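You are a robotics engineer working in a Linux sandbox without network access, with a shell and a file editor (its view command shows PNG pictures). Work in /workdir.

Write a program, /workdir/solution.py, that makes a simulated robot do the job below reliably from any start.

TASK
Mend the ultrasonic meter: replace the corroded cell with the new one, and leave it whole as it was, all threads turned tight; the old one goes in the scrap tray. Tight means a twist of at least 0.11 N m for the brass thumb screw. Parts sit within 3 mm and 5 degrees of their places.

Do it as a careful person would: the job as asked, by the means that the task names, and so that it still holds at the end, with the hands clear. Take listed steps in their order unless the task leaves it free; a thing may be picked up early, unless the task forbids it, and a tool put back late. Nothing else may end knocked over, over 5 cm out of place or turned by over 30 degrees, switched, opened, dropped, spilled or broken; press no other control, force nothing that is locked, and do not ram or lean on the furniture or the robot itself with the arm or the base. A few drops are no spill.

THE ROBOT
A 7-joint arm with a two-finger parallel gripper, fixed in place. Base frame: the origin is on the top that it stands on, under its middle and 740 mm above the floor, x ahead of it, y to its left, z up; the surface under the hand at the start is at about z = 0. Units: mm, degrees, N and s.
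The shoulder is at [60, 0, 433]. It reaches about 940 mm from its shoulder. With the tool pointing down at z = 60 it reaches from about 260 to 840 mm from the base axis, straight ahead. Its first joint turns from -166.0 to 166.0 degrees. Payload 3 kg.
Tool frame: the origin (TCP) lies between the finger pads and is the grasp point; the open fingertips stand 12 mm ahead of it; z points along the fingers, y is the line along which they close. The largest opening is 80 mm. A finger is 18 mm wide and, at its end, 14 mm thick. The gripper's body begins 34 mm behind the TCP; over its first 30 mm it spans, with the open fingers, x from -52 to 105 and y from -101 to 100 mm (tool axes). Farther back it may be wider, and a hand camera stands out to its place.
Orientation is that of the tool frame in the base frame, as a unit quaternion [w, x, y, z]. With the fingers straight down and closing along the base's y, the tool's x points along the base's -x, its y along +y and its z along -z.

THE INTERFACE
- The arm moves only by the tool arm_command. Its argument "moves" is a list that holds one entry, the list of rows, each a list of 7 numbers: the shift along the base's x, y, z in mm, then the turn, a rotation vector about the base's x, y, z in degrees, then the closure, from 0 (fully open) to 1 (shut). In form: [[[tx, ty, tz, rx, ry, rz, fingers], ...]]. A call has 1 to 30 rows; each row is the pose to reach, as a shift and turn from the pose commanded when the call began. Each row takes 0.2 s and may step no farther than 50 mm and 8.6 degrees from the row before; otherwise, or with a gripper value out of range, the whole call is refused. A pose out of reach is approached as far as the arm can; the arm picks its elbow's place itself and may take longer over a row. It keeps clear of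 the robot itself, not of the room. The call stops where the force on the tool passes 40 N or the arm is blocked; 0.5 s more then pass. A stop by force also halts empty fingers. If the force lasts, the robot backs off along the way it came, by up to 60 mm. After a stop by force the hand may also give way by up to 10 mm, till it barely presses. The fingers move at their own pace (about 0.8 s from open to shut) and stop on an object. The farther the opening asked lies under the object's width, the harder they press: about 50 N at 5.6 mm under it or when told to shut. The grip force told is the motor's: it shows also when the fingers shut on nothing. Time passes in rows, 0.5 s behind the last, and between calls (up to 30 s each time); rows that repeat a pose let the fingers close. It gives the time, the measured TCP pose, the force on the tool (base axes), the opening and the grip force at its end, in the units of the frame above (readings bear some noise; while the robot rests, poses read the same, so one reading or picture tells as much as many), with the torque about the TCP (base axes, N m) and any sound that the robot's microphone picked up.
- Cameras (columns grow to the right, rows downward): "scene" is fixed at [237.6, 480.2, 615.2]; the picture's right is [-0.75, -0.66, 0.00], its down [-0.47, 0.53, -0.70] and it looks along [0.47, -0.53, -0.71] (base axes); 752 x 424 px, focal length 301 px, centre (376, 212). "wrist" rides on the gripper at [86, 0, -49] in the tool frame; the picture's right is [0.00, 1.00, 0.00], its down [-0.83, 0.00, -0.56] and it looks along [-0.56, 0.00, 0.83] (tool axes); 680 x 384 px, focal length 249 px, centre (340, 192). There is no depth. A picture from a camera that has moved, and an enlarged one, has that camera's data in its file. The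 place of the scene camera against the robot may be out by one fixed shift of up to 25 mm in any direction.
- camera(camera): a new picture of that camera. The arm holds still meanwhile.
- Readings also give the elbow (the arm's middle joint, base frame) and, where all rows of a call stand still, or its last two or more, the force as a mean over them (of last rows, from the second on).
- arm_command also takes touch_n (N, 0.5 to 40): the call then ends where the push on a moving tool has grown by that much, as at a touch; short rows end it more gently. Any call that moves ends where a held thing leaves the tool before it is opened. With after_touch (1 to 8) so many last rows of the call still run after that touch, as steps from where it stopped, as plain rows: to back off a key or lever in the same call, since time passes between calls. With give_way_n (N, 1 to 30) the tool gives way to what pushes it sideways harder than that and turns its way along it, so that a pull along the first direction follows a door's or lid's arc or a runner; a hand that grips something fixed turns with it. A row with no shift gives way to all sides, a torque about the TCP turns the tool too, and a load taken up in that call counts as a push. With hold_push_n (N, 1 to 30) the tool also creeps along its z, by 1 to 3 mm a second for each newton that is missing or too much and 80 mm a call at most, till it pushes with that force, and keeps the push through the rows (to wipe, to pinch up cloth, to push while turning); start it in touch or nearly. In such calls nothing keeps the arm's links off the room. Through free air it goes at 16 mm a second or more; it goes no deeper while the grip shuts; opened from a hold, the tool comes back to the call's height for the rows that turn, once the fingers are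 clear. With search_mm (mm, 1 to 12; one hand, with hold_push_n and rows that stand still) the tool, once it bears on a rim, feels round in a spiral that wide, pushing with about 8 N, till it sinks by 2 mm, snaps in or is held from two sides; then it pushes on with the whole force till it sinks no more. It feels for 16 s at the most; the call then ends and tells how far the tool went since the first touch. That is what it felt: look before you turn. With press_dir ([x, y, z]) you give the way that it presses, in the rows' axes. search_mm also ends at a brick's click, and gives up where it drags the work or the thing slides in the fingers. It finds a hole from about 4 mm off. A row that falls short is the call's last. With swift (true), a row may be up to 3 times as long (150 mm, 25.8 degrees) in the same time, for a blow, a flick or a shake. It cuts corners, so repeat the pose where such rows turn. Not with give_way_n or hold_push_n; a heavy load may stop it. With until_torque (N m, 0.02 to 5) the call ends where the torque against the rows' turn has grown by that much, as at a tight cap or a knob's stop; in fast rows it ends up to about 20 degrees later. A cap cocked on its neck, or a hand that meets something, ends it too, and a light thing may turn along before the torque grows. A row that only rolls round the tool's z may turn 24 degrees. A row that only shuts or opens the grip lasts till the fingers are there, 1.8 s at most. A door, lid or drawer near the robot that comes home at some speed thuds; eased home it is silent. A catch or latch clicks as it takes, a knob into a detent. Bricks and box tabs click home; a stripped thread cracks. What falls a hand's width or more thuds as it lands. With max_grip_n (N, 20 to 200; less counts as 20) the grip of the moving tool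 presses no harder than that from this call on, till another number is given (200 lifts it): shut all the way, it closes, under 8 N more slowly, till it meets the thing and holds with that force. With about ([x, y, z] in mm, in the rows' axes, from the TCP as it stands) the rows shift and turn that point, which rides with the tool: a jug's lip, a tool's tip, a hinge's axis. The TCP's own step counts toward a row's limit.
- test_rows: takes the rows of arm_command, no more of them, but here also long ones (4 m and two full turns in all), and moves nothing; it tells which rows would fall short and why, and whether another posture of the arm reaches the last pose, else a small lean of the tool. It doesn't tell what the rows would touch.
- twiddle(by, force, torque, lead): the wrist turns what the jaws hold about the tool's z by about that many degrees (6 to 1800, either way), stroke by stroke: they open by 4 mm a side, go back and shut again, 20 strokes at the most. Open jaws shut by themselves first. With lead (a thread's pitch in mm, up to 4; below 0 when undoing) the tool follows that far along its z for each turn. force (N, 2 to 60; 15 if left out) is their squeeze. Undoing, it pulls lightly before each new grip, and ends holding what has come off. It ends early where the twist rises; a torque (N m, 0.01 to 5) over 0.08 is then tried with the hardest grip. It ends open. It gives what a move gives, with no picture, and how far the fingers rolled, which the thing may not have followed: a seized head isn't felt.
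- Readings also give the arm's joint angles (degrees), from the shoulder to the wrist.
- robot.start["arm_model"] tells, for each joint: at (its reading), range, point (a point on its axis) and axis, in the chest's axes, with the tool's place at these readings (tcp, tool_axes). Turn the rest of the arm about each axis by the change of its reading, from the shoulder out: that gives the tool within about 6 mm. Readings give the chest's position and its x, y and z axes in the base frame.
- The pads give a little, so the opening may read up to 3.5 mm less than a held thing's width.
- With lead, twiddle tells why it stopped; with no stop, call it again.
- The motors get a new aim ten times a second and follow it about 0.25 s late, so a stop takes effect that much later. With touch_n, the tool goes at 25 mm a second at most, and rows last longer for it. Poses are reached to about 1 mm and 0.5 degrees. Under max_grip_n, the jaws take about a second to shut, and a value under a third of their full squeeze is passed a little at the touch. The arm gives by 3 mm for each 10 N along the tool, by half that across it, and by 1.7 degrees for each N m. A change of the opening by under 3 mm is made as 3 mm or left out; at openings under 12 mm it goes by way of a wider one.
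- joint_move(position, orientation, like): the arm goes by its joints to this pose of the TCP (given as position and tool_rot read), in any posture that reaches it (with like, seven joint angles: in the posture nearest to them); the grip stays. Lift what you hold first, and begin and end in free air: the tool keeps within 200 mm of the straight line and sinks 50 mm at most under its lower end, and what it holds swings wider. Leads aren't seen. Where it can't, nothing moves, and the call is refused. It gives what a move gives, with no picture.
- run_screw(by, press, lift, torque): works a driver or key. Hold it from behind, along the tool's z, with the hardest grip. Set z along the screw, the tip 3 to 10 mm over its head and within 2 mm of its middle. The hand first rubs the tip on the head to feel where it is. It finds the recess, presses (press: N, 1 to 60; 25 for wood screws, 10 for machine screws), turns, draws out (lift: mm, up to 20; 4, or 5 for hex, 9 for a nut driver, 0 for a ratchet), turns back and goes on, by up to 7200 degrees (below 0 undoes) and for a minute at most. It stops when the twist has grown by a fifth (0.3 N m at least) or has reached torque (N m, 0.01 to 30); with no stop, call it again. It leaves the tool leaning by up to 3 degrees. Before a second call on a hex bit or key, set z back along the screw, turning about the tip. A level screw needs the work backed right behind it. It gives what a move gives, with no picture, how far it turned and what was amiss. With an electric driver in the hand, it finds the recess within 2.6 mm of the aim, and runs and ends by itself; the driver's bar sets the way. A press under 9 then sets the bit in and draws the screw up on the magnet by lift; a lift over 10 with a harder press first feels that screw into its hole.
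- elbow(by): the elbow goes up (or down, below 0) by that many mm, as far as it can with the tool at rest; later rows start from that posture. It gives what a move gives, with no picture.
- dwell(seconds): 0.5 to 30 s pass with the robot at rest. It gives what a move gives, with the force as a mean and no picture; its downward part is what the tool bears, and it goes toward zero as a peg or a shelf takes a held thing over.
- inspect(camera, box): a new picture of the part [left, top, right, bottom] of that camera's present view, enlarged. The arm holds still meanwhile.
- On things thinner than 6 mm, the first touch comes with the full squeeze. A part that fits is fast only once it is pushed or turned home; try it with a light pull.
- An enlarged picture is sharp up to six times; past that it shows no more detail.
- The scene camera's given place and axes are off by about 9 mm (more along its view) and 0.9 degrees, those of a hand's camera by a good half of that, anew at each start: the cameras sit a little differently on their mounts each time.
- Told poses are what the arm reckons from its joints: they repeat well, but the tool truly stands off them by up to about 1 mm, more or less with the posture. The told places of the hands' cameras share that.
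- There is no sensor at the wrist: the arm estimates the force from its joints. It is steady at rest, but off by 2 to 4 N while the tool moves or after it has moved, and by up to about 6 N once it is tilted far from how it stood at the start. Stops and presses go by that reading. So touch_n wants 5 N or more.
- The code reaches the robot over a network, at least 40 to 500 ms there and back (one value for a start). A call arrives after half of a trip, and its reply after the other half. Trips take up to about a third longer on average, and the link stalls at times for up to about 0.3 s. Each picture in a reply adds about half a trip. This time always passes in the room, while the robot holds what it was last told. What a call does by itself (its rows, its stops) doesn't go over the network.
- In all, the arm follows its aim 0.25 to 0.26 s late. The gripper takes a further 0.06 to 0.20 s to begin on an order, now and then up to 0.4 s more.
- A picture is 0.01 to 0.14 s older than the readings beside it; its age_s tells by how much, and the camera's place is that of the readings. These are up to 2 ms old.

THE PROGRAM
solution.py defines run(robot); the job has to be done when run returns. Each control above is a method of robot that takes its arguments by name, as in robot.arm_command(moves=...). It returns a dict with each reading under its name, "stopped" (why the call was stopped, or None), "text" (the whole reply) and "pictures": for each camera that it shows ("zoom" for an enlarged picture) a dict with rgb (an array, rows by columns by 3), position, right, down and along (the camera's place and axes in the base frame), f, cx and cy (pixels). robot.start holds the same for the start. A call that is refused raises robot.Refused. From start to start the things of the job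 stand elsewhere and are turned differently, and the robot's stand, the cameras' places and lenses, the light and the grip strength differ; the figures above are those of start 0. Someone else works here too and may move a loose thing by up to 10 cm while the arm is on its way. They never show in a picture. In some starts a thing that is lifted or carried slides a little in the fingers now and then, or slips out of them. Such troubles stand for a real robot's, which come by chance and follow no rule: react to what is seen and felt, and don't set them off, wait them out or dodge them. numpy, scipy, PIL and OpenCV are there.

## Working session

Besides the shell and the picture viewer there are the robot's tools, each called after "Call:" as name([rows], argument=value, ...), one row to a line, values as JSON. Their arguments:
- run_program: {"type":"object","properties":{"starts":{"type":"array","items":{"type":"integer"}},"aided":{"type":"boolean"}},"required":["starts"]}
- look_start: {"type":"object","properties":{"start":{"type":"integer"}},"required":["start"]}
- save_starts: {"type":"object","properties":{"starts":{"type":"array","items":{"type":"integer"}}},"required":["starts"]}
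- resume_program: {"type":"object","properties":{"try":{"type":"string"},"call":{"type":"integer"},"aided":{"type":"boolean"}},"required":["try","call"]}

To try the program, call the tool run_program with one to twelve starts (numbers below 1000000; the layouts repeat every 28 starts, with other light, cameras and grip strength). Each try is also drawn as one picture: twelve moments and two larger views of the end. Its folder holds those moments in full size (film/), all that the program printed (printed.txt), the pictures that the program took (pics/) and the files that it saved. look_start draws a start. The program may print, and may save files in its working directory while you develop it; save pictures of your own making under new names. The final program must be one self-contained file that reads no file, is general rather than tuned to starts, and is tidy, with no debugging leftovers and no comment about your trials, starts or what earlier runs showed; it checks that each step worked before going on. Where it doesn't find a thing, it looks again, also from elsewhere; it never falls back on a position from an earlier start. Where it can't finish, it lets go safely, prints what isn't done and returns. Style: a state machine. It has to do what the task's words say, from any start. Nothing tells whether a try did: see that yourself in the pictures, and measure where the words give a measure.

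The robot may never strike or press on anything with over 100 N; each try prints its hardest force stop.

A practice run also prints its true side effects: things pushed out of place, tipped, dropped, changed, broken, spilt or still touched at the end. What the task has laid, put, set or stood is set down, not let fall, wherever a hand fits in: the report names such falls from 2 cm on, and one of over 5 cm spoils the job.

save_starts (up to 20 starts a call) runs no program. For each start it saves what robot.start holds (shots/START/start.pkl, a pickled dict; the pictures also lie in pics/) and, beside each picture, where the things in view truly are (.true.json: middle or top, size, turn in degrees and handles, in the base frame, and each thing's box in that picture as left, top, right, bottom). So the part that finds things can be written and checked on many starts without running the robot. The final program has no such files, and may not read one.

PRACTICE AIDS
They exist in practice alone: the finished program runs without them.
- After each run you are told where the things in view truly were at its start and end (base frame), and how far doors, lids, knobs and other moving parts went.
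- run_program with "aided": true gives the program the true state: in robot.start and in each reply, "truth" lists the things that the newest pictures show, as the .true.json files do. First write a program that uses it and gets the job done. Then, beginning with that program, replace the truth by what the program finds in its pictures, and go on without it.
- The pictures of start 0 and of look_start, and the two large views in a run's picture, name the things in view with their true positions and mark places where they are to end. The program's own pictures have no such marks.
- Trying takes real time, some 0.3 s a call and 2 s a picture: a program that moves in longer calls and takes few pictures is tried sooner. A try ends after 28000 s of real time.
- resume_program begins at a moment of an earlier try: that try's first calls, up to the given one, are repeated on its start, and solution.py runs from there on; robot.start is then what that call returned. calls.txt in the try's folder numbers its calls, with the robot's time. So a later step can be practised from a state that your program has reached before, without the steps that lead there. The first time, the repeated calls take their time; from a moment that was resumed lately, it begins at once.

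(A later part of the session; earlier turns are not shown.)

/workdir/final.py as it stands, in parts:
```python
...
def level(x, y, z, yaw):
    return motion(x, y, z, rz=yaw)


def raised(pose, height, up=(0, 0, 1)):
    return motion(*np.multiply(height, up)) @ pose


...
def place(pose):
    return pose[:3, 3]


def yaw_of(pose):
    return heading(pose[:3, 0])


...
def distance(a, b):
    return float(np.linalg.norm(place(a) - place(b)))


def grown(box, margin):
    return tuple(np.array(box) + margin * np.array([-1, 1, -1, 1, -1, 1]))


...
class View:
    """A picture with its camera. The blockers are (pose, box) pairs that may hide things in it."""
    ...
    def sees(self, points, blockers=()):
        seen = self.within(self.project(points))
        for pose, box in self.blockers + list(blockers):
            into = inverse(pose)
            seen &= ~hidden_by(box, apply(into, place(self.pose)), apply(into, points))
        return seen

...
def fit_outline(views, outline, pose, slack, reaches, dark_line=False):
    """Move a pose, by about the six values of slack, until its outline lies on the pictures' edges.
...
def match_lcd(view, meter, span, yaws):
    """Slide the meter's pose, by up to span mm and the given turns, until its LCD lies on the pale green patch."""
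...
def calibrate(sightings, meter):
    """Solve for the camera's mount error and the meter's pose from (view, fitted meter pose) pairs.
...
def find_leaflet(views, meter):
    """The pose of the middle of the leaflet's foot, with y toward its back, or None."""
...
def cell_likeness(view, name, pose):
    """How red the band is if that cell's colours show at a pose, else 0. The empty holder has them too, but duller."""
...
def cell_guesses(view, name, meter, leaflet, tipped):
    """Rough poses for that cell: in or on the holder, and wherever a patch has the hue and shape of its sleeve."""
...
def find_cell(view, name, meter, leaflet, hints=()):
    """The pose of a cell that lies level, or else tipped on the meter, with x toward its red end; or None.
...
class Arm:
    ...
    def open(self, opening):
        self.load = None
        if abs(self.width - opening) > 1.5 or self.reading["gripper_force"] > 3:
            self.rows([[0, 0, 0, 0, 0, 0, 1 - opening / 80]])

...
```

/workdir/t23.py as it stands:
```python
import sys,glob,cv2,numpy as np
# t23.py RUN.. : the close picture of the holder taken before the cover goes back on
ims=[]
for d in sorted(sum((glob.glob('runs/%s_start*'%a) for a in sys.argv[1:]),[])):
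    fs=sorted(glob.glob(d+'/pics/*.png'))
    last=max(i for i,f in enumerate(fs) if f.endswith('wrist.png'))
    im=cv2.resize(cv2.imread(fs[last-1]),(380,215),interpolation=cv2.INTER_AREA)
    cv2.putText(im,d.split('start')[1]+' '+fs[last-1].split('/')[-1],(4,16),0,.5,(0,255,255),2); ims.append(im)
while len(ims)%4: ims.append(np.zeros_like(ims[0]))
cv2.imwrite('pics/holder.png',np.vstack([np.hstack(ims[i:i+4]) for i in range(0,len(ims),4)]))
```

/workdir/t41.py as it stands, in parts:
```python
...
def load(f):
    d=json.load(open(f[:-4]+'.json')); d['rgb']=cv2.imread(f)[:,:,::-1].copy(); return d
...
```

Call:
run_program(starts=[7048,7049,7050,7051,7052,7053,7054,7055,7056,7057,7058,7059])

```text
start 7048: the program ran to its end; ended at 600 s after 251 calls; force stops 0; side effects: none; picture: runs/130_start7048/film.png
truly, at the start (base frame, mm): white battery cover middle [540.0, 242.0, 92.0], turned 180.0 degrees; new cell middle [408.0, 41.0, 9.0], turned -4.0 degrees; brass thumb screw middle [584.0, 242.0, 97.0], turned -180.0 degrees; brass thumb screw middle [496.0, 242.0, 97.0], turned -180.0 degrees; scrap tray top [770.0, 120.0, 4.0], turned 0.0 degrees
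truly, at the end (base frame, mm): white battery cover middle [541.0, 242.0, 92.0], turned 180.0 degrees; brass thumb screw middle [584.0, 242.0, 97.0], turned -22.0 degrees; brass thumb screw middle [496.0, 242.0, 97.0], turned -29.0 degrees; corroded cell middle [768.0, 122.0, 13.0], turned -179.0 degrees; scrap tray top [770.0, 120.0, 4.0], turned 0.0 degrees; scrap tray middle [770.0, 120.0, 15.0], turned -180.0 degrees; leaflet middle [514.0, -116.0, 133.0], turned 177.0 degrees

start 7049: the program ran to its end; ended at 628 s after 237 calls; force stops 0; side effects: none; picture: runs/130_start7049/film.png
truly, at the start (base frame, mm): white battery cover middle [540.0, 242.0, 92.0], turned 180.0 degrees; new cell middle [437.0, 338.0, 9.0], turned 164.0 degrees; brass thumb screw middle [584.0, 242.0, 97.0], turned -180.0 degrees; brass thumb screw middle [496.0, 242.0, 97.0], turned -180.0 degrees; scrap tray top [770.0, 120.0, 4.0], turned 0.0 degrees; leaflet middle [635.0, -67.0, 133.0], turned -176.0 degrees
truly, at the end (base frame, mm): white battery cover middle [540.0, 242.0, 92.0], turned 180.0 degrees; brass thumb screw middle [584.0, 242.0, 97.0], turned -44.0 degrees; brass thumb screw middle [496.0, 242.0, 97.0], turned -31.0 degrees; corroded cell middle [761.0, 113.0, 13.0], turned 136.0 degrees; scrap tray top [770.0, 120.0, 4.0], turned 0.0 degrees; leaflet middle [635.0, -67.0, 133.0], turned -176.0 degrees; scrap tray middle [770.0, 120.0, 15.0], turned -180.0 degrees

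start 7050: the program ran to its end; ended at 623 s after 272 calls; force stops 0; side effects: none; picture: runs/130_start7050/film.png
truly, at the start (base frame, mm): white battery cover middle [342.0, -540.0, 92.0], turned 90.0 degrees; new cell middle [347.0, -392.0, 13.0], turned -92.0 degrees; brass thumb screw middle [342.0, -584.0, 97.0], turned 90.0 degrees; brass thumb screw middle [342.0, -496.0, 97.0], turned 90.0 degrees
truly, at the end (base frame, mm): white battery cover middle [342.0, -540.0, 92.0], turned 90.0 degrees; brass thumb screw middle [342.0, -584.0, 97.0], turned -122.0 degrees; brass thumb screw middle [342.0, -496.0, 97.0], turned -121.0 degrees; corroded cell middle [210.0, -775.0, 13.0], turned -83.0 degrees; scrap tray top [209.0, -770.0, 4.0], turned -83.0 degrees; leaflet middle [18.0, -486.0, 133.0], turned 90.0 degrees; scrap tray middle [209.0, -770.0, 15.0], turned 97.0 degrees

start 7051: the program ran to its end; ended at 608 s after 237 calls; force stops 0; side effects: none; picture: runs/130_start7051/film.png
truly, at the start (base frame, mm): white battery cover middle [490.0, 342.0, 92.0], turned 180.0 degrees; new cell middle [290.0, 459.0, 9.0], turned -85.0 degrees; brass thumb screw middle [534.0, 342.0, 97.0], turned -180.0 degrees; brass thumb screw middle [446.0, 342.0, 97.0], turned -180.0 degrees; scrap tray top [556.0, 439.0, 4.0], turned -10.0 degrees; leaflet middle [393.0, 101.0, 133.0], turned -169.0 degrees
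truly, at the end (base frame, mm): white battery cover middle [490.0, 343.0, 92.0], turned 180.0 degrees; brass thumb screw middle [534.0, 342.0, 97.0], turned -28.0 degrees; brass thumb screw middle [446.0, 342.0, 97.0], turned -29.0 degrees; corroded cell middle [556.0, 437.0, 13.0], turned -71.0 degrees; scrap tray top [556.0, 439.0, 4.0], turned -10.0 degrees; scrap tray middle [556.0, 439.0, 15.0], turned 170.0 degrees; leaflet middle [393.0, 101.0, 133.0], turned -169.0 degrees

start 7052: the program ran to its end; ended at 581 s after 237 calls; force stops 0; side effects: none; picture: runs/130_start7052/film.png
truly, at the start (base frame, mm): white battery cover middle [246.0, 518.0, 92.0], turned -135.0 degrees; new cell middle [317.0, 670.0, 9.0], turned 46.0 degrees; brass thumb screw middle [277.0, 549.0, 97.0], turned -135.0 degrees; brass thumb screw middle [215.0, 486.0, 97.0], turned -135.0 degrees; scrap tray top [495.0, 594.0, 4.0], turned 45.0 degrees
truly, at the end (base frame, mm): white battery cover middle [247.0, 518.0, 92.0], turned -135.0 degrees; brass thumb screw middle [277.0, 549.0, 97.0], turned 15.0 degrees; brass thumb screw middle [215.0, 486.0, 97.0], turned 13.0 degrees; corroded cell middle [493.0, 594.0, 13.0], turned -134.0 degrees; scrap tray top [495.0, 594.0, 4.0], turned 45.0 degrees; leaflet middle [375.0, 227.0, 133.0], turned -138.0 degrees; scrap tray middle [495.0, 594.0, 15.0], turned -135.0 degrees

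start 7053: the program ran to its end; ended at 560 s after 236 calls; force stops 0; side effects: none; picture: runs/130_start7053/film.png
truly, at the start (base frame, mm): white battery cover middle [540.0, 242.0, 92.0], turned 180.0 degrees; new cell middle [400.0, 177.0, 9.0], turned 45.0 degrees; brass thumb screw middle [584.0, 242.0, 97.0], turned -180.0 degrees; brass thumb screw middle [496.0, 242.0, 97.0], turned -180.0 degrees; scrap tray top [770.0, 120.0, 4.0], turned 0.0 degrees; leaflet middle [460.0, -15.0, 133.0], turned 178.0 degrees; scrap tray middle [770.0, 120.0, 15.0], turned 180.0 degrees
truly, at the end (base frame, mm): white battery cover middle [541.0, 242.0, 92.0], turned -180.0 degrees; brass thumb screw middle [584.0, 242.0, 97.0], turned -25.0 degrees; brass thumb screw middle [496.0, 242.0, 97.0], turned -31.0 degrees; corroded cell middle [769.0, 126.0, 13.0], turned -180.0 degrees; scrap tray top [770.0, 120.0, 4.0], turned 0.0 degrees; leaflet middle [460.0, -15.0, 133.0], turned 178.0 degrees; scrap tray middle [770.0, 120.0, 15.0], turned 180.0 degrees

start 7054: the program ran to its end; ended at 548 s after 237 calls; force stops 0; side effects: none; picture: runs/130_start7054/film.png
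truly, at the start (base frame, mm): white battery cover middle [588.0, -175.0, 92.0], turned 135.0 degrees; new cell middle [419.0, 32.0, 11.0], turned -103.0 degrees; brass thumb screw middle [619.0, -206.0, 97.0], turned 135.0 degrees; brass thumb screw middle [557.0, -144.0, 97.0], turned 135.0 degrees; scrap tray top [665.0, -424.0, 4.0], turned -45.0 degrees; leaflet middle [310.0, -308.0, 133.0], turned 138.0 degrees
truly, at the end (base frame, mm): white battery cover middle [589.0, -176.0, 92.0], turned 135.0 degrees; brass thumb screw middle [619.0, -206.0, 97.0], turned -71.0 degrees; brass thumb screw middle [557.0, -144.0, 97.0], turned -73.0 degrees; corroded cell middle [668.0, -419.0, 13.0], turned 135.0 degrees; scrap tray top [665.0, -424.0, 4.0], turned -45.0 degrees; leaflet middle [310.0, -308.0, 133.0], turned 138.0 degrees; scrap tray middle [665.0, -424.0, 15.0], turned 135.0 degrees

start 7055: the program ran to its end; ended at 547 s after 236 calls; force stops 0; side effects: none; picture: runs/130_start7055/film.png
truly, at the start (base frame, mm): white battery cover middle [540.0, 242.0, 92.0], turned 180.0 degrees; new cell middle [386.0, 216.0, 12.0], turned 95.0 degrees; brass thumb screw middle [584.0, 242.0, 97.0], turned -180.0 degrees; brass thumb screw middle [496.0, 242.0, 97.0], turned -180.0 degrees; scrap tray top [770.0, 120.0, 4.0], turned 0.0 degrees; leaflet middle [590.0, -79.0, 133.0], turned -174.0 degrees; scrap tray middle [770.0, 120.0, 15.0], turned 180.0 degrees
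truly, at the end (base frame, mm): white battery cover middle [540.0, 242.0, 92.0], turned 180.0 degrees; brass thumb screw middle [584.0, 242.0, 97.0], turned -31.0 degrees; brass thumb screw middle [496.0, 242.0, 97.0], turned -35.0 degrees; corroded cell middle [763.0, 113.0, 13.0], turned 151.0 degrees; scrap tray top [770.0, 120.0, 4.0], turned 0.0 degrees; leaflet middle [590.0, -79.0, 133.0], turned -174.0 degrees; scrap tray middle [770.0, 120.0, 15.0], turned -180.0 degrees

start 7056: the program ran to its end; ended at 560 s after 249 calls; force stops 0; side effects: none; picture: runs/130_start7056/film.png
truly, at the start (base frame, mm): white battery cover middle [540.0, 192.0, 92.0], turned 180.0 degrees; new cell middle [378.0, 320.0, 9.0], turned -49.0 degrees; brass thumb screw middle [584.0, 192.0, 97.0], turned -180.0 degrees; brass thumb screw middle [496.0, 192.0, 97.0], turned -180.0 degrees; scrap tray top [770.0, 70.0, 4.0], turned 0.0 degrees; leaflet middle [461.0, -140.0, 133.0], turned 178.0 degrees
truly, at the end (base frame, mm): white battery cover middle [540.0, 191.0, 92.0], turned -180.0 degrees; brass thumb screw middle [584.0, 192.0, 97.0], turned -31.0 degrees; brass thumb screw middle [496.0, 192.0, 97.0], turned -32.0 degrees; corroded cell middle [769.0, 70.0, 13.0], turned 179.0 degrees; scrap tray top [770.0, 70.0, 4.0], turned 0.0 degrees; scrap tray middle [770.0, 70.0, 15.0], turned 180.0 degrees; leaflet middle [461.0, -140.0, 133.0], turned 178.0 degrees

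start 7057: the program ran to its end; ended at 573 s after 235 calls; force stops 0; side effects: none; picture: runs/130_start7057/film.png
truly, at the start (base frame, mm): white battery cover middle [540.0, 292.0, 92.0], turned 180.0 degrees; new cell middle [358.0, 452.0, 9.0], turned 149.0 degrees; brass thumb screw middle [584.0, 292.0, 97.0], turned -180.0 degrees; brass thumb screw middle [496.0, 292.0, 97.0], turned -180.0 degrees; scrap tray top [770.0, 170.0, 4.0], turned 0.0 degrees; leaflet middle [514.0, -52.0, 133.0], turned -176.0 degrees
truly, at the end (base frame, mm): white battery cover middle [540.0, 292.0, 92.0], turned -180.0 degrees; brass thumb screw middle [584.0, 292.0, 97.0], turned -25.0 degrees; brass thumb screw middle [496.0, 292.0, 97.0], turned -30.0 degrees; corroded cell middle [769.0, 175.0, 13.0], turned -180.0 degrees; scrap tray top [770.0, 170.0, 4.0], turned 0.0 degrees; scrap tray middle [770.0, 170.0, 15.0], turned -180.0 degrees; leaflet middle [514.0, -52.0, 133.0], turned -176.0 degrees

start 7058: the program ran to its end; ended at 616 s after 236 calls; force stops 0; side effects: none; picture: runs/130_start7058/film.png
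truly, at the start (base frame, mm): white battery cover middle [540.0, 292.0, 92.0], turned 180.0 degrees; new cell middle [341.0, 415.0, 9.0], turned -106.0 degrees; brass thumb screw middle [584.0, 292.0, 97.0], turned -180.0 degrees; brass thumb screw middle [496.0, 292.0, 97.0], turned -180.0 degrees; scrap tray top [770.0, 170.0, 4.0], turned 0.0 degrees
truly, at the end (base frame, mm): white battery cover middle [540.0, 293.0, 92.0], turned 180.0 degrees; brass thumb screw middle [584.0, 292.0, 97.0], turned -30.0 degrees; brass thumb screw middle [496.0, 292.0, 97.0], turned -30.0 degrees; corroded cell middle [769.0, 161.0, 13.0], turned -179.0 degrees; scrap tray top [770.0, 170.0, 4.0], turned 0.0 degrees; leaflet middle [508.0, -28.0, 133.0], turned -172.0 degrees; scrap tray middle [770.0, 170.0, 15.0], turned -180.0 degrees

start 7059: the program ran to its end; ended at 567 s after 238 calls; force stops 0; side effects: none; picture: runs/130_start7059/film.png
truly, at the start (base frame, mm): white battery cover middle [490.0, 192.0, 92.0], turned 180.0 degrees; new cell middle [326.0, 258.0, 9.0], turned 14.0 degrees; brass thumb screw middle [534.0, 192.0, 97.0], turned -180.0 degrees; brass thumb screw middle [446.0, 192.0, 97.0], turned -180.0 degrees; scrap tray top [720.0, 70.0, 4.0], turned 0.0 degrees; leaflet middle [439.0, -116.0, 133.0], turned -175.0 degrees; scrap tray middle [720.0, 70.0, 15.0], turned 180.0 degrees
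truly, at the end (base frame, mm): white battery cover middle [490.0, 192.0, 92.0], turned -180.0 degrees; brass thumb screw middle [534.0, 192.0, 97.0], turned -30.0 degrees; brass thumb screw middle [446.0, 192.0, 97.0], turned -32.0 degrees; corroded cell middle [719.0, 71.0, 13.0], turned 180.0 degrees; scrap tray top [720.0, 70.0, 4.0], turned 0.0 degrees; leaflet middle [439.0, -116.0, 133.0], turned -175.0 degrees; scrap tray middle [720.0, 70.0, 15.0], turned 180.0 degrees
```

```bash
cd /workdir && cat runs/130_start*/printed.txt | head; python3 t23.py 130; for s in 7048 7050 7056; do echo == $s; awk '$1 ~ /^[0-9]+$/ && $4!="arm_command" {printf "%s:%s:%s ", $1, $2, substr($4,1,4)}' runs/130_start$s/calls.txt; echo; done
```

```text
== 7048
3:3.3:came 5:6.2:came 7:8.3:came 9:13.1:came 11:17.8:came 13:23.4:insp 15:27.0:insp 17:30.9:elbo 18:31.1:insp 20:35.6:elbo 21:35.8:insp 23:38.9:insp 82:204.1:insp 88:212.9:insp 91:219.7:insp 94:222.5:insp 97:225.6:insp 102:231.5:insp 109:248.7:came 115:258.1:insp 117:261.7:came 120:270.4:insp 131:296.3:came 134:302.2:insp 140:314.6:insp 142:316.7:insp 144:318.2:insp 155:333.6:insp 157:341.3:came 159:345.6:insp 165:356.6:insp 168:362.2:insp 171:365.0:insp 174:368.3:insp 179:374.1:insp 223:506.6:twid 246:590.7:twid 
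== 7050
3:3.7:came 5:6.3:came 7:9.4:elbo 8:9.5:came 10:14.6:elbo 11:14.7:came 13:19.0:came 15:24.3:insp 17:27.5:insp 19:31.2:elbo 20:31.3:insp 22:35.9:elbo 23:35.9:insp 25:38.7:insp 84:198.6:insp 90:206.7:insp 93:213.8:insp 96:216.1:insp 99:218.6:insp 104:223.7:insp 114:241.1:came 117:246.8:insp 124:264.6:came 130:273.1:insp 132:276.2:came 136:288.1:insp 138:292.8:came 140:298.4:came 142:305.0:came 144:310.1:came 146:316.2:came 148:325.1:came 150:329.1:came 153:333.0:insp 160:349.3:insp 162:351.1:insp 164:352.2:insp 176:371.6:insp 178:374.1:came 180:378.1:insp 186:387.5:insp 189:392.6:insp 192:396.8:insp 195:399.7:insp 200:404.7:insp 244:532.7:twid 267:614.0:twid 
== 7056
3:4.0:came 5:6.8:came 7:8.7:came 9:13.3:came 11:17.8:came 13:23.4:insp 15:26.4:insp 17:30.3:elbo 18:30.4:insp 20:34.5:elbo 21:34.6:insp 23:37.7:insp 82:200.3:insp 88:208.6:insp 91:213.8:insp 94:216.3:insp 97:219.0:insp 102:224.3:insp 109:239.0:came 115:247.6:insp 117:251.7:came 120:257.6:insp 129:271.9:came 132:276.0:insp 138:286.9:insp 140:288.7:insp 142:289.9:insp 153:304.8:insp 155:307.6:came 157:314.0:insp 163:323.7:insp 166:329.0:insp 169:331.5:insp 172:334.6:insp 177:339.9:insp 221:468.0:twid 244:551.1:twid 
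```

View /workdir/pics/holder.png

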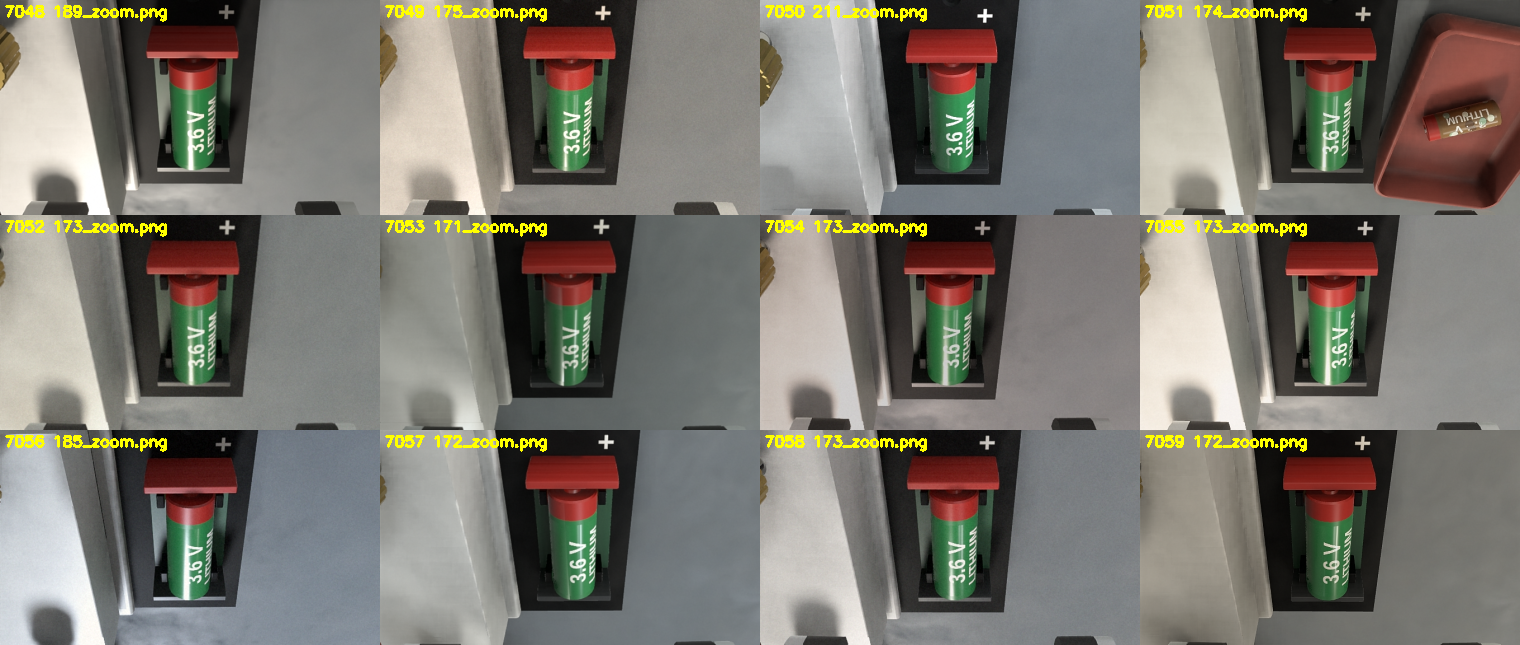

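```bash
cd /workdir; python3 - <<'E'
import glob,cv2,numpy as np,json
fs=sorted(glob.glob('runs/130_start7050/pics/*.png'))
print([f.split('/')[-1] for f in fs])
sel=[fs[i] for i in (3,4,6)]+fs[18:31]
ims=[]
for f in sel:
    im=cv2.resize(cv2.imread(f),(425,240),interpolation=cv2.INTER_AREA); cv2.putText(im,f.split('/')[-1],(4,16),0,.5,(0,255,255),2); ims.append(im)
while len(ims)%4: ims.append(np.zeros_like(ims[0]))
cv2.imwrite('pics/s7050.png',np.vstack([np.hstack(ims[i:i+4]) for i in range(0,len(ims),4)]))
E
sed -n 105,160p runs/130_start7050/calls.txt | awk '{printf "%s:%s:%s ", $1,$2,substr($4,1,4)}'
```

```text
['000_scene.png', '000_wrist.png', '003_wrist.png', '006_wrist.png', '009_wrist.png', '013_wrist.png', '016_wrist.png', '019_zoom.png', '021_zoom.png', '025_zoom.png', '029_zoom.png', '031_zoom.png', '108_zoom.png', '115_zoom.png', '119_zoom.png', '122_zoom.png', '125_zoom.png', '130_zoom.png', '142_wrist.png', '145_zoom.png', '153_wrist.png', '160_zoom.png', '162_wrist.png', '167_zoom.png', '169_wrist.png', '171_wrist.png', '174_wrist.png', '176_wrist.png', '178_wrist.png', '181_wrist.png', '183_wrist.png', '186_zoom.png', '194_zoom.png', '196_zoom.png', '198_zoom.png', '211_zoom.png', '213_wrist.png', '215_zoom.png', '222_zoom.png', '225_zoom.png', '228_zoom.png', '231_zoom.png', '236_zoom.png']
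105:226.5:arm_ 106:228.1:arm_ 107:230.5:arm_ 108:231.5:arm_ 109:233.6:arm_ 110:236.7:arm_ 111:237.7:arm_ 112:239.3:arm_ 113:241.0:arm_ 114:241.1:came 115:244.1:arm_ 116:246.7:arm_ 117:246.8:insp 118:251.1:arm_ 119:256.7:arm_ 120:259.1:arm_ 121:260.2:arm_ 122:261.8:arm_ 123:264.6:arm_ 124:264.6:came 125:266.3:arm_ 126:269.1:arm_ 127:270.5:arm_ 128:271.9:arm_ 129:273.1:arm_ 130:273.1:insp 131:276.2:arm_ 132:276.2:came 133:281.1:arm_ 134:286.1:arm_ 135:288.1:arm_ 136:288.1:insp 137:292.8:arm_ 138:292.8:came 139:298.3:arm_ 140:298.4:came 141:304.9:arm_ 142:305.0:came 143:310.0:arm_ 144:310.1:came 145:316.2:arm_ 146:316.2:came 147:325.0:arm_ 148:325.1:came 149:329.0:arm_ 150:329.1:came 151:331.1:arm_ 152:332.9:arm_ 153:333.0:insp 154:336.2:arm_ 155:338.6:arm_ 156:340.1:arm_ 157:341.7:arm_ 158:347.6:arm_ 159:349.2:arm_ 160:349.3:insp 
```

View /workdir/pics/s7050.png

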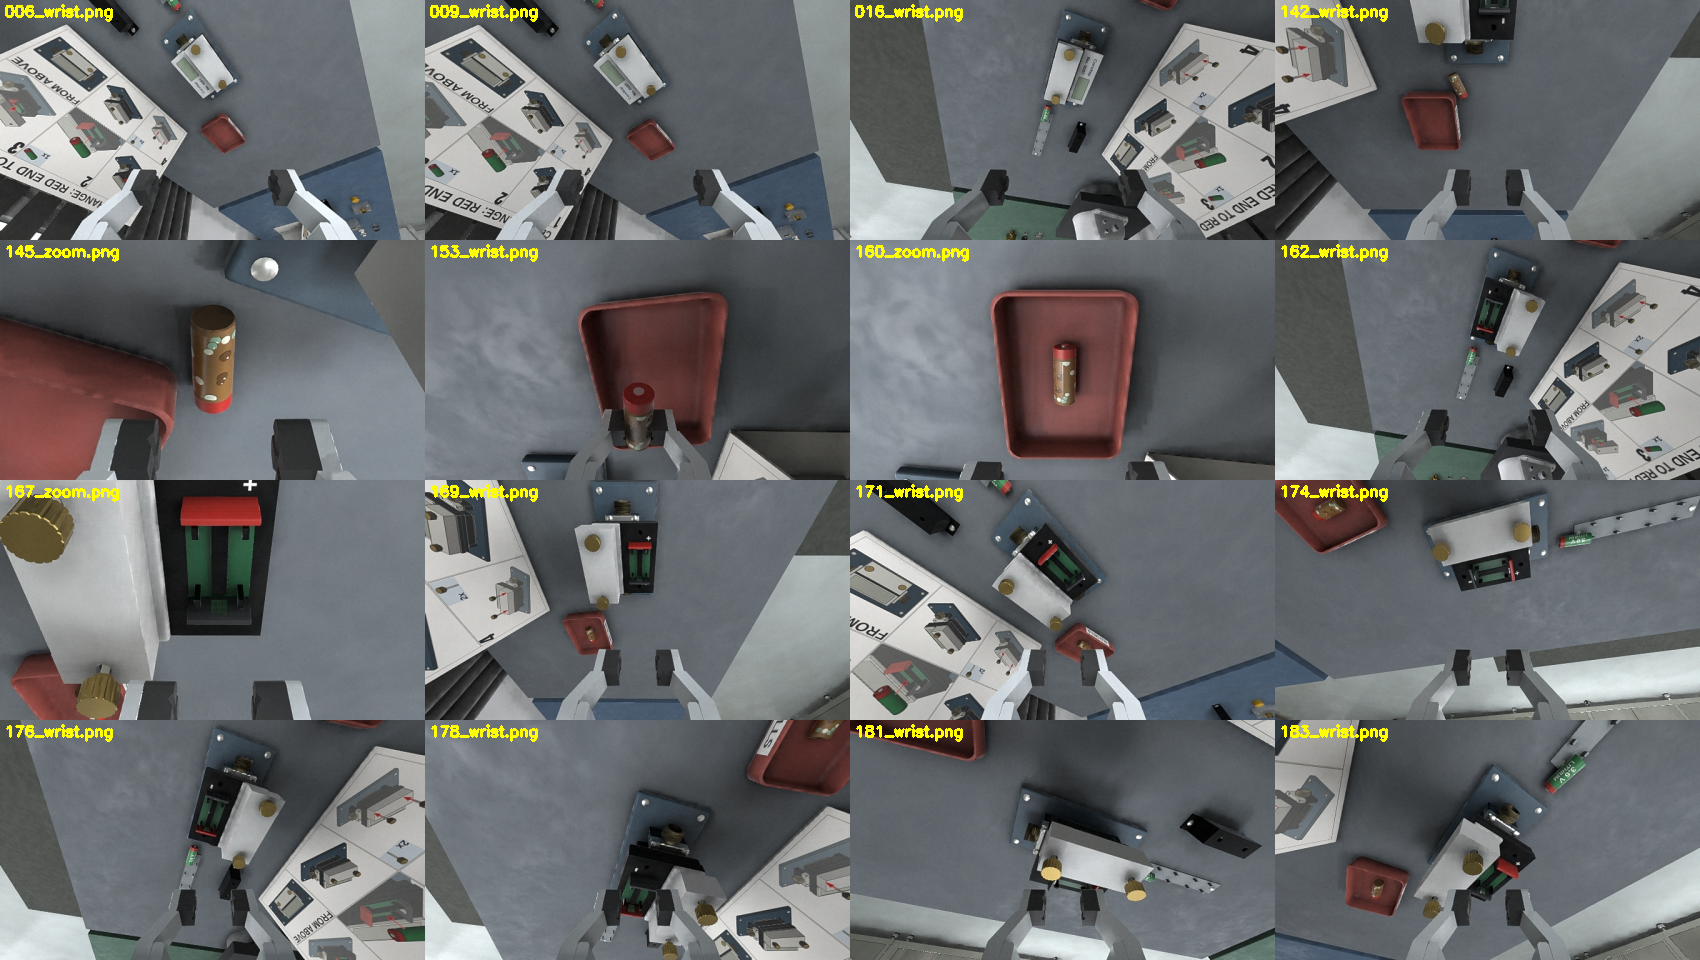

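```bash
cd /workdir && ls *.py | tr '\n' ' '; echo; cat preset2.py | head -50; cat t50.py | head -60; sed -n 1,110p src/b_view.py
```

```text
base.py cal1.py cal2.py cal3.py cal4.py cal5.py cal6.py e_1.py e_2.py e_3.py e_4.py e_5.py e_6.py e_7.py ed.py ex1.py final.py geo.py mk_margins.py mont.py preset.py preset2.py solution.py t1.py t10.py t11.py t12.py t13.py t14.py t15.py t16.py t17.py t18.py t19.py t2.py t20.py t21.py t22.py t23.py t24.py t25.py t26.py t27.py t28.py t29.py t3.py t30.py t31.py t32.py t33.py t34.py t35.py t36.py t37.py t38.py t39.py t4.py t40.py t41.py t42.py t43.py t44.py t45.py t46.py t47.py t48.py t5.py t50.py t6.py t7.py t8.py t9.py tab.py x_cell.py x_coverdrop.py x_drop.py x_edge.py x_elbow.py x_faults.py x_faults2.py x_notight.py x_probe.py x_probe_full.py x_side.py x_side2.py x_stand.py x_tilt.py x_torque.py x_tw.py x_unwind.py x_wrist.py 
# preset2.py RUNDIR : dev line that restores the job state after the old cell is binned (things as at the end of that run)
import sys,pickle,numpy as np
r=pickle.load(open('runs/%s/rec.pkl'%sys.argv[1],'rb'))
P=dict(meter=r['meter'],leaflet=r['leaflet'],mount=r['mount'],cast=r['cast'],tray=r['things']['scrap tray'],cell=r['things']['new cell'])
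print('_PRESET=',{k:np.array(v,float).tolist() for k,v in P.items()})
print('''def _pre(self):
    self.old_pulled=self.old_binned=True; self.cover_state='parked'; self.things['cover']=self.meter@motion(y=COVER_REST_Y,z=LCD_Z); self.things['old cell']=raised(self.things['scrap tray'],13); return 'choose_step'
_run0=_run
def _run(robot):
    Job.locate_meter=(lambda self:(_JOBS.append(self),_pre(self))[1]); _run0(robot)''')
# offline: standing cells of the given runs
from t2 import *
from multiprocessing import Pool
def cases(runs):
    for d in sorted(sum((glob.glob('runs/%s_start*'%a) for a in runs),[])):
        r=load_run(d); seen=set()
        for x in r['rec']:
            if x['state']!='fetch_cell' or not x['truth']: continue
            for name,key in (('new cell','new cell'),('old cell','corroded')):
                t=true_of(x,key)
                if t and (22<t['centre'][2]<40 or t['centre'][2]>101):
                    k=(tuple(np.round(np.array(x['reading']['position'])/8)),tuple(np.round(x['reading']['tool_rot'],1)),tuple(t['centre']),x['kind'])
                    if k not in seen: seen.add(k); yield dict(r,rec=None),x,name,t
def one(a):
    r,x,name,t=a; v=view_of(r,x); c=find_cell(v,name,r['meter'],r['leaflet']); P=np.array(t['centre'],float)
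    res='miss' if c is None else 'ok' if stands(c) and np.linalg.norm(place(c)-P)<7 else 'LYING' if not stands(c) else 'OFF'
    best=[]
    for pitch in ON_END:
        p,s=fit_outline([v],cell_outline,motion(*P,ry=pitch),(2,4,4,.01,1,1),(3,1.5,1)); best.append((s+cell_likeness(v,name,p),pitch,s,cell_likeness(v,name,p)))
    _,pitch,s,l=max(best); eye=place(v.pose)-P; ang=np.degrees(np.arctan2(np.hypot(*eye[:2]),eye[2]))
    g=[np.linalg.norm(place(q)-P) for q in cell_guesses(v,name,r['meter'],r['leaflet'],ON_END)]
    vis=v.sees(P+[[0,0,-22],[0,0,0],[0,0,24]],[(r['meter'],METER_BODY)]).astype(int)
    return res,x['file'][5:],name[:3],'top=%s'%('red' if pitch<0 else 'back'),'share %.2f like %.2f ang %.0f scale %.1f vis %s guess %s'%(s,l,ang,v.scale(P),vis,np.round(sorted(g)[:2])), (fmt(c) if res in('LYING','OFF') else '')
if __name__=='__main__':
    cs=list(cases(sys.argv[1].split(',')))
    with Pool() as p: out=p.map(one,cs)
    for o in out:
        if o[0]!='ok' and ('vis [1 1 1]' in o[4] or o[0]!='miss') and len(sys.argv)>2: print(*o)
    print(Counter((o[0],o[2],o[1][-8:-4],'vis [1 1 1]' in o[4]) for o in out))

# ---------------------------------------------------------------- pictures

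def told_pose(picture):
    """The camera's pose as the robot tells it: x to the right, y down, z along the view."""
    left, _, right = np.linalg.svd(np.array([picture["right"], picture["down"], picture["along"]], float).T)
    pose = np.eye(4)
    pose[:3, :3], pose[:3, 3] = left @ right, picture["position"]
    return pose


def colour_cast(rgb):
    """The tint of the picture's grey things, as a gain for each channel."""
    pixels = rgb[::4, ::4].reshape(-1, 3).astype(float)
    pixels = pixels[(pixels.min(1) > 35) & (pixels.max(1) < 245)]
    if len(pixels) < 50:
        return np.ones(3)
    return np.median(pixels / pixels.mean(1, keepdims=True), 0)


class View:
    """A picture with its camera. The blockers are (pose, box) pairs that may hide things in it."""

    def __init__(self, picture, mount_error=np.zeros(6), cast=None, blockers=()):
        self.told = told_pose(picture)
        self.pose = self.told @ motion(*mount_error)
        self.f = picture["f"]
        self.centre = np.array([picture["cx"], picture["cy"]]) - 0.5
        self.rgb = np.asarray(picture["rgb"])
        self.size = np.array(self.rgb.shape[1::-1])
        self.cast = colour_cast(self.rgb) if cast is None else cast
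        self.colour = (self.rgb / self.cast).astype(np.float32)
        self.grey = self.colour.mean(2)
        self.blockers = list(blockers)
        self.hue_map = cache(self._hue_map)

    def project(self, points, pose=None):
        pose = self.pose if pose is None else pose
        local = (np.asarray(points, float) - place(pose)) @ pose[:3, :3]
        return self.centre + self.f * local[..., :2] / np.maximum(local[..., 2:], 1.0)

    def ray(self, pixel):
        return unit(self.pose[:3, :3] @ np.append((np.asarray(pixel) - self.centre) / self.f, 1.0))

    def on_plane(self, pixel, z):
        """Where the pixel's ray meets that height, or None."""
        ray = self.ray(pixel)
        return None if ray[2] > -0.1 else place(self.pose) + ray * (z - self.pose[2, 3]) / ray[2]

    def scale(self, point):
        """Pixels per mm at that point."""
        return self.f / max((point - place(self.pose)) @ self.pose[:3, 2], 1.0)

    def within(self, pixels, border=2.0):
        return ((pixels >= border) & (pixels <= self.size - 1 - border)).all(-1)

    def sees(self, points, blockers=()):
        seen = self.within(self.project(points))
        for pose, box in self.blockers + list(blockers):
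            into = inverse(pose)
            seen &= ~hidden_by(box, apply(into, place(self.pose)), apply(into, points))
        return seen

    def unblocked(self, border=0):
        """The pixels that lie more than border pixels from the blockers and the picture's edge."""
        mask = np.ones(self.grey.shape, np.uint8)
        for pose, box in self.blockers:
            outline = cv2.convexHull(self.project(apply(pose, corners_of(box))).astype(np.int32))
            cv2.fillConvexPoly(mask, outline, 0)
        return cv2.erode(mask, np.ones((2 * border + 1,) * 2, np.uint8), borderValue=0) > 0

    @staticmethod
    def sample(image, pixels):
        coordinates = [pixels[..., 1], pixels[..., 0]]
        if image.ndim == 2:
            return ndimage.map_coordinates(image, coordinates, order=1, mode="nearest")
        return np.stack([View.sample(image[..., i], pixels) for i in range(image.shape[2])], -1)

    def _hue_map(self, name, blur=0.7):
        """How red, green, brown, pale green or brass-coloured each pixel is; grey gives 0 or less."""
        r, g, b = cv2.split(cv2.GaussianBlur(self.colour, (0, 0), blur))
        total = r + g + b + 25.0
        if name == "red":
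            return (r - g - np.abs(g - b)) / total
        if name == "green":
            return (g - np.maximum(r, b)) / total
        if name == "brown":
            return 2.1 * (g - b - np.maximum(0.14 * (r - g), 2 * (g - r))) / total
        if name == "pale green":
            return (2 * g - r - b) / total
        burnt_out = r * self.cast[0] > 245  # there the true red may be any amount brighter
        return (g - b - 0.8 * np.maximum(0.78 * r - g, np.where(burnt_out, 0, g - 0.78 * r))) / total


def blobs(mask, least_area, close=0):
    """The pixels (column, row) of each patch of a mask, the largest first."""
    mask = mask.astype(np.uint8)
    joined = cv2.morphologyEx(mask, cv2.MORPH_CLOSE, np.ones((close, close), np.uint8)) if close > 1 else mask
    _, labels, stats, _ = cv2.connectedComponentsWithStats(joined)
    found = []
    for label in np.argsort(-stats[1:, cv2.CC_STAT_AREA]) + 1:
        x, y, w, h, area = stats[label]
        if area < least_area:
            break
        rows, columns = np.nonzero(labels[y:y + h, x:x + w] == label)
        found.append(np.stack([columns + x, rows + y], 1).astype(float))
    return found


def trace(view, points, tangents, reach, dark_line=False):
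```

```bash
cd /workdir && cat runs/130_start7050/pics/174_wrist.json | head -c 600; echo; cat > t51.py <<'E'
# offline: rebuild the calibration of a clean run from its pictures
import sys,glob,json,importlib.util,cv2,numpy as np
def module(path):
    s=importlib.util.spec_from_file_location(path.replace('/','_')[:-3],path); m=importlib.util.module_from_spec(s); sys.modules[s.name]=m; s.loader.exec_module(m); return m
def pic(f):
    j=json.load(open(f[:-4]+'.json')); j['rgb']=cv2.imread(f)[...,::-1]; return j
def rebuild(S,d,meter):
    fs=sorted(glob.glob(d+'/pics/*.png')); zs=[f for f in fs if 'zoom' in f][:5]; ws=[f for f in fs if 'wrist' in f and f<zs[0]]
    cast=S.View(pic(ws[-4])).cast; sight=[]
    for f in zs:
        v=S.View(pic(f),np.zeros(6),cast); v.blockers+=[(S.raised(meter,S.DECK_Z),b) for b in [S.grown(S.COVER_BOX,1)]+S.HEAD_BOXES]
        rough=S.match_lcd(v,meter,26,np.arange(-6,6.1,1.5)); p,s=S.fit_outline([v],S.lcd_outline,rough,(5,5,8,1,1,3),(3,1.5,.8),dark_line=True)
        if s>.7: sight.append((v,p))
    err,meter=S.calibrate(sight,meter)
    return err,meter,cast,S.find_leaflet([S.View(pic(f),err,cast) for f in ws[-3:]],meter)
E
cat > t52.py <<'E'
from t51 import *
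S=module('bak/cand_0130.py'); O=module('final.py'); d='runs/130_start7050'
err,meter,cast,leaf=rebuild(S,d,S.level(342,-540,0,90)); print(np.round(err,2),S.place(meter),S.yaw_of(meter))
fmt=lambda p: None if p is None else '%s y%.0f p%.0f'%(np.round(S.place(p)),S.yaw_of(p),np.degrees(np.arcsin(p[2,0])))
true=S.level(347,-392,13,-92)
for n in ('016_wrist','162_wrist','171_wrist','174_wrist','176_wrist','183_wrist','186_zoom'):
    f=d+'/pics/%s.png'%n; v=S.View(pic(f),err,cast)
    p,s=S.fit_outline([v],S.cell_outline,true,(4,4,1,.01,2,8),(3,1.5,1))
    print(n,'new',fmt(S.find_cell(v,'new cell',meter,leaf)),'old',fmt(O.find_cell(O.View(pic(f),err,cast),'new cell',meter,leaf)),'| from truth',fmt(p),'share %.2f like %.2f'%(s,S.cell_likeness(v,'new cell',p)))
    for posture,slack,reaches in ((S.LEVEL,(4,4,1,.01,2,8),(3,1.5,1)),(S.ON_END,(2,4,4,.01,1,1),(3,1.5,1)),(S.TIPPED,(4,4,2,.01,6,8),(5,3,3,1.5,1))):
        for g in S.cell_guesses(v,'new cell',meter,leaf,posture):
            if v.sees(S.place(g)):
                p,s=S.fit_outline([v],S.cell_outline,g,slack,reaches); l=S.cell_likeness(v,'new cell',p)
                if l or S.distance(g,true)<20: print('     ',len(posture),fmt(g),'->',fmt(p),'%.2f %.2f'%(s,l))
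E
python3 t52.py
```

```text
{"position": [256.6, -525.7, 287.8], "right": [0.224, 0.9746, 0.0003], "down": [0.8077, -0.1858, 0.5596], "along": [0.5454, -0.1251, -0.8287], "f": 249.1, "cx": 340.0, "cy": 192.0, "age_s": 0.039}
[  0.05  -3.12 -13.65  -0.41  -0.3   -0.02] [ 3.42090137e+02 -5.39717774e+02 -1.45933115e-02] 90.066197062721
016_wrist new None old None | from truth [ 348. -393.   13.] y-93 p-4 share 0.61 like 0.21
      1 [ 346. -388.   11.] y-91 p0 -> [ 348. -386.   11.] y-92 p3 0.70 0.00
      1 [ 347. -388.   11.] y-89 p0 -> [ 348. -386.   11.] y-92 p4 0.69 0.00
      1 [ 347. -377.   11.] y89 p-0 -> [ 348. -381.   11.] y88 p-1 0.56 0.00
      1 [ 346. -377.   11.] y90 p-0 -> [ 348. -383.   11.] y88 p0 0.61 0.00
      2 [ 346. -389.   26.] y17 p90 -> [ 349. -390.   25.] y-24 p88 0.57 0.00
      2 [ 348. -396.   26.] y176 p-90 -> [ 348. -395.   26.] y-172 p-89 0.62 0.16
162_wrist new [ 339. -545.  108.] y90 p-2 old [ 339. -545.  108.] y90 p-2 | from truth [ 348. -393.   13.] y-93 p-6 share 0.72 like 0.22
      1 [ 342. -540.   91.] y90 p0 -> [ 340. -538.   91.] y79 p-1 0.48 0.27
      1 [ 347. -388.   11.] y-89 p0 -> [ 348. -386.   11.] y-92 p5 0.75 0.00
      1 [ 346. -388.   11.] y-91 p0 -> [ 348. -386.   11.] y-92 p4 0.75 0.00
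      1 [ 347. -377.   11.] y89 p-0 -> [ 348. -381.   11.] y88 p1 0.62 0.00
      1 [ 347. -377.   11.] y90 p-0 -> [ 348. -381.   11.] y88 p1 0.62 0.00
      2 [ 347. -389.   26.] y11 p90 -> [ 349. -390.   24.] y-38 p88 0.64 0.00
      2 [ 348. -396.   26.] y180 p-90 -> [ 349. -395.   26.] y178 p-88 0.64 0.16
      6 [ 342. -545.  103.] y90 p-15 -> [ 339. -545.  108.] y90 p-2 0.82 0.20
      6 [ 354. -540.  102.] y94 p-36 -> [ 358. -537.  105.] y91 p-34 0.62 0.34
      6 [ 355. -540.  102.] y91 p-36 -> [ 358. -544.  109.] y91 p-17 0.70 0.32
      6 [ 334. -538.  102.] y104 p-37 -> [ 335. -537.  101.] y107 p-31 0.43 0.34
      6 [ 334. -538.  102.] y104 p-36 -> [ 335. -537.  101.] y107 p-31 0.43 0.34
171_wrist new None old None | from truth [ 346. -392.   13.] y-90 p-10 share 1.00 like 0.30
174_wrist new None old None | from truth [ 347. -393.   14.] y-92 p-8 share 0.72 like 0.29
      1 [ 347. -390.   11.] y-96 p0 -> [ 349. -388.   11.] y-97 p4 0.72 0.00
      1 [ 347. -390.   11.] y-96 p0 -> [ 349. -388.   11.] y-97 p4 0.72 0.00
      1 [ 347. -390.   11.] y-97 p0 -> [ 349. -388.   11.] y-96 p4 0.64 0.00
      1 [ 348. -381.   11.] y83 p-0 -> [ 349. -381.   10.] y86 p-1 0.54 0.00
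176_wrist new None old None | from truth [ 348. -393.   13.] y-92 p-7 share 0.87 like 0.26
      1 [ 347. -387.   11.] y-89 p0 -> [ 348. -385.   11.] y-91 p5 0.79 0.00
      1 [ 346. -387.   11.] y-93 p0 -> [ 348. -385.   11.] y-91 p5 0.79 0.00
      1 [ 347. -376.   11.] y89 p-0 -> [ 348. -381.   11.] y89 p1 0.69 0.00
      1 [ 346. -376.   11.] y89 p-0 -> [ 348. -381.   11.] y89 p1 0.70 0.00
      2 [ 346. -389.   26.] y12 p90 -> [ 349. -388.   26.] y2 p89 0.62 0.00
      2 [ 348. -400.   26.] y152 p-90 -> [ 348. -402.   25.] y168 p-87 0.69 0.29
      6 [ 354. -545.  102.] y97 p-36 -> [ 358. -547.  106.] y91 p-23 0.64 0.18
      6 [ 354. -545.  102.] y97 p-36 -> [ 358. -547.  106.] y91 p-23 0.64 0.18
      6 [ 354. -545.  102.] y96 p-36 -> [ 358. -547.  106.] y91 p-23 0.64 0.17
183_wrist new [ 348. -393.   12.] y-94 p-4 old [ 348. -393.   12.] y-94 p-4 | from truth [ 347. -393.   14.] y-94 p-4 share 0.87 like 0.29
      1 [ 349. -392.   11.] y-98 p-0 -> [ 348. -393.   12.] y-94 p-4 0.89 0.29
      1 [ 349. -392.   11.] y-97 p0 -> [ 348. -393.   12.] y-94 p-4 0.89 0.29
      1 [ 350. -383.   11.] y83 p-0 -> [ 349. -384.   12.] y83 p-1 0.64 0.00
      1 [ 350. -383.   11.] y83 p-0 -> [ 349. -384.   12.] y83 p-1 0.64 0.00
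186_zoom new [ 347. -392.   12.] y-93 p-7 old [ 347. -392.   12.] y-93 p-7 | from truth [ 347. -392.   13.] y-92 p-8 share 0.97 like 0.39
      1 [ 348. -393.   11.] y-95 p-0 -> [ 347. -392.   12.] y-93 p-7 0.95 0.39
      1 [ 348. -393.   11.] y-95 p-0 -> [ 347. -392.   12.] y-93 p-7 0.95 0.39
      1 [ 348. -393.   11.] y-95 p-0 -> [ 347. -392.   12.] y-93 p-7 0.95 0.39
      1 [ 349. -384.   11.] y85 p0 -> [ 348. -385.   12.] y87 p6 0.67 0.00
```

```bash
cd /workdir && cp bak/cand_0130.py final.py && md5sum solution.py final.py
```

```text
ae0d5321e6ed08a6933da0b9204d7783  solution.py
ae0d5321e6ed08a6933da0b9204d7783  final.py
```

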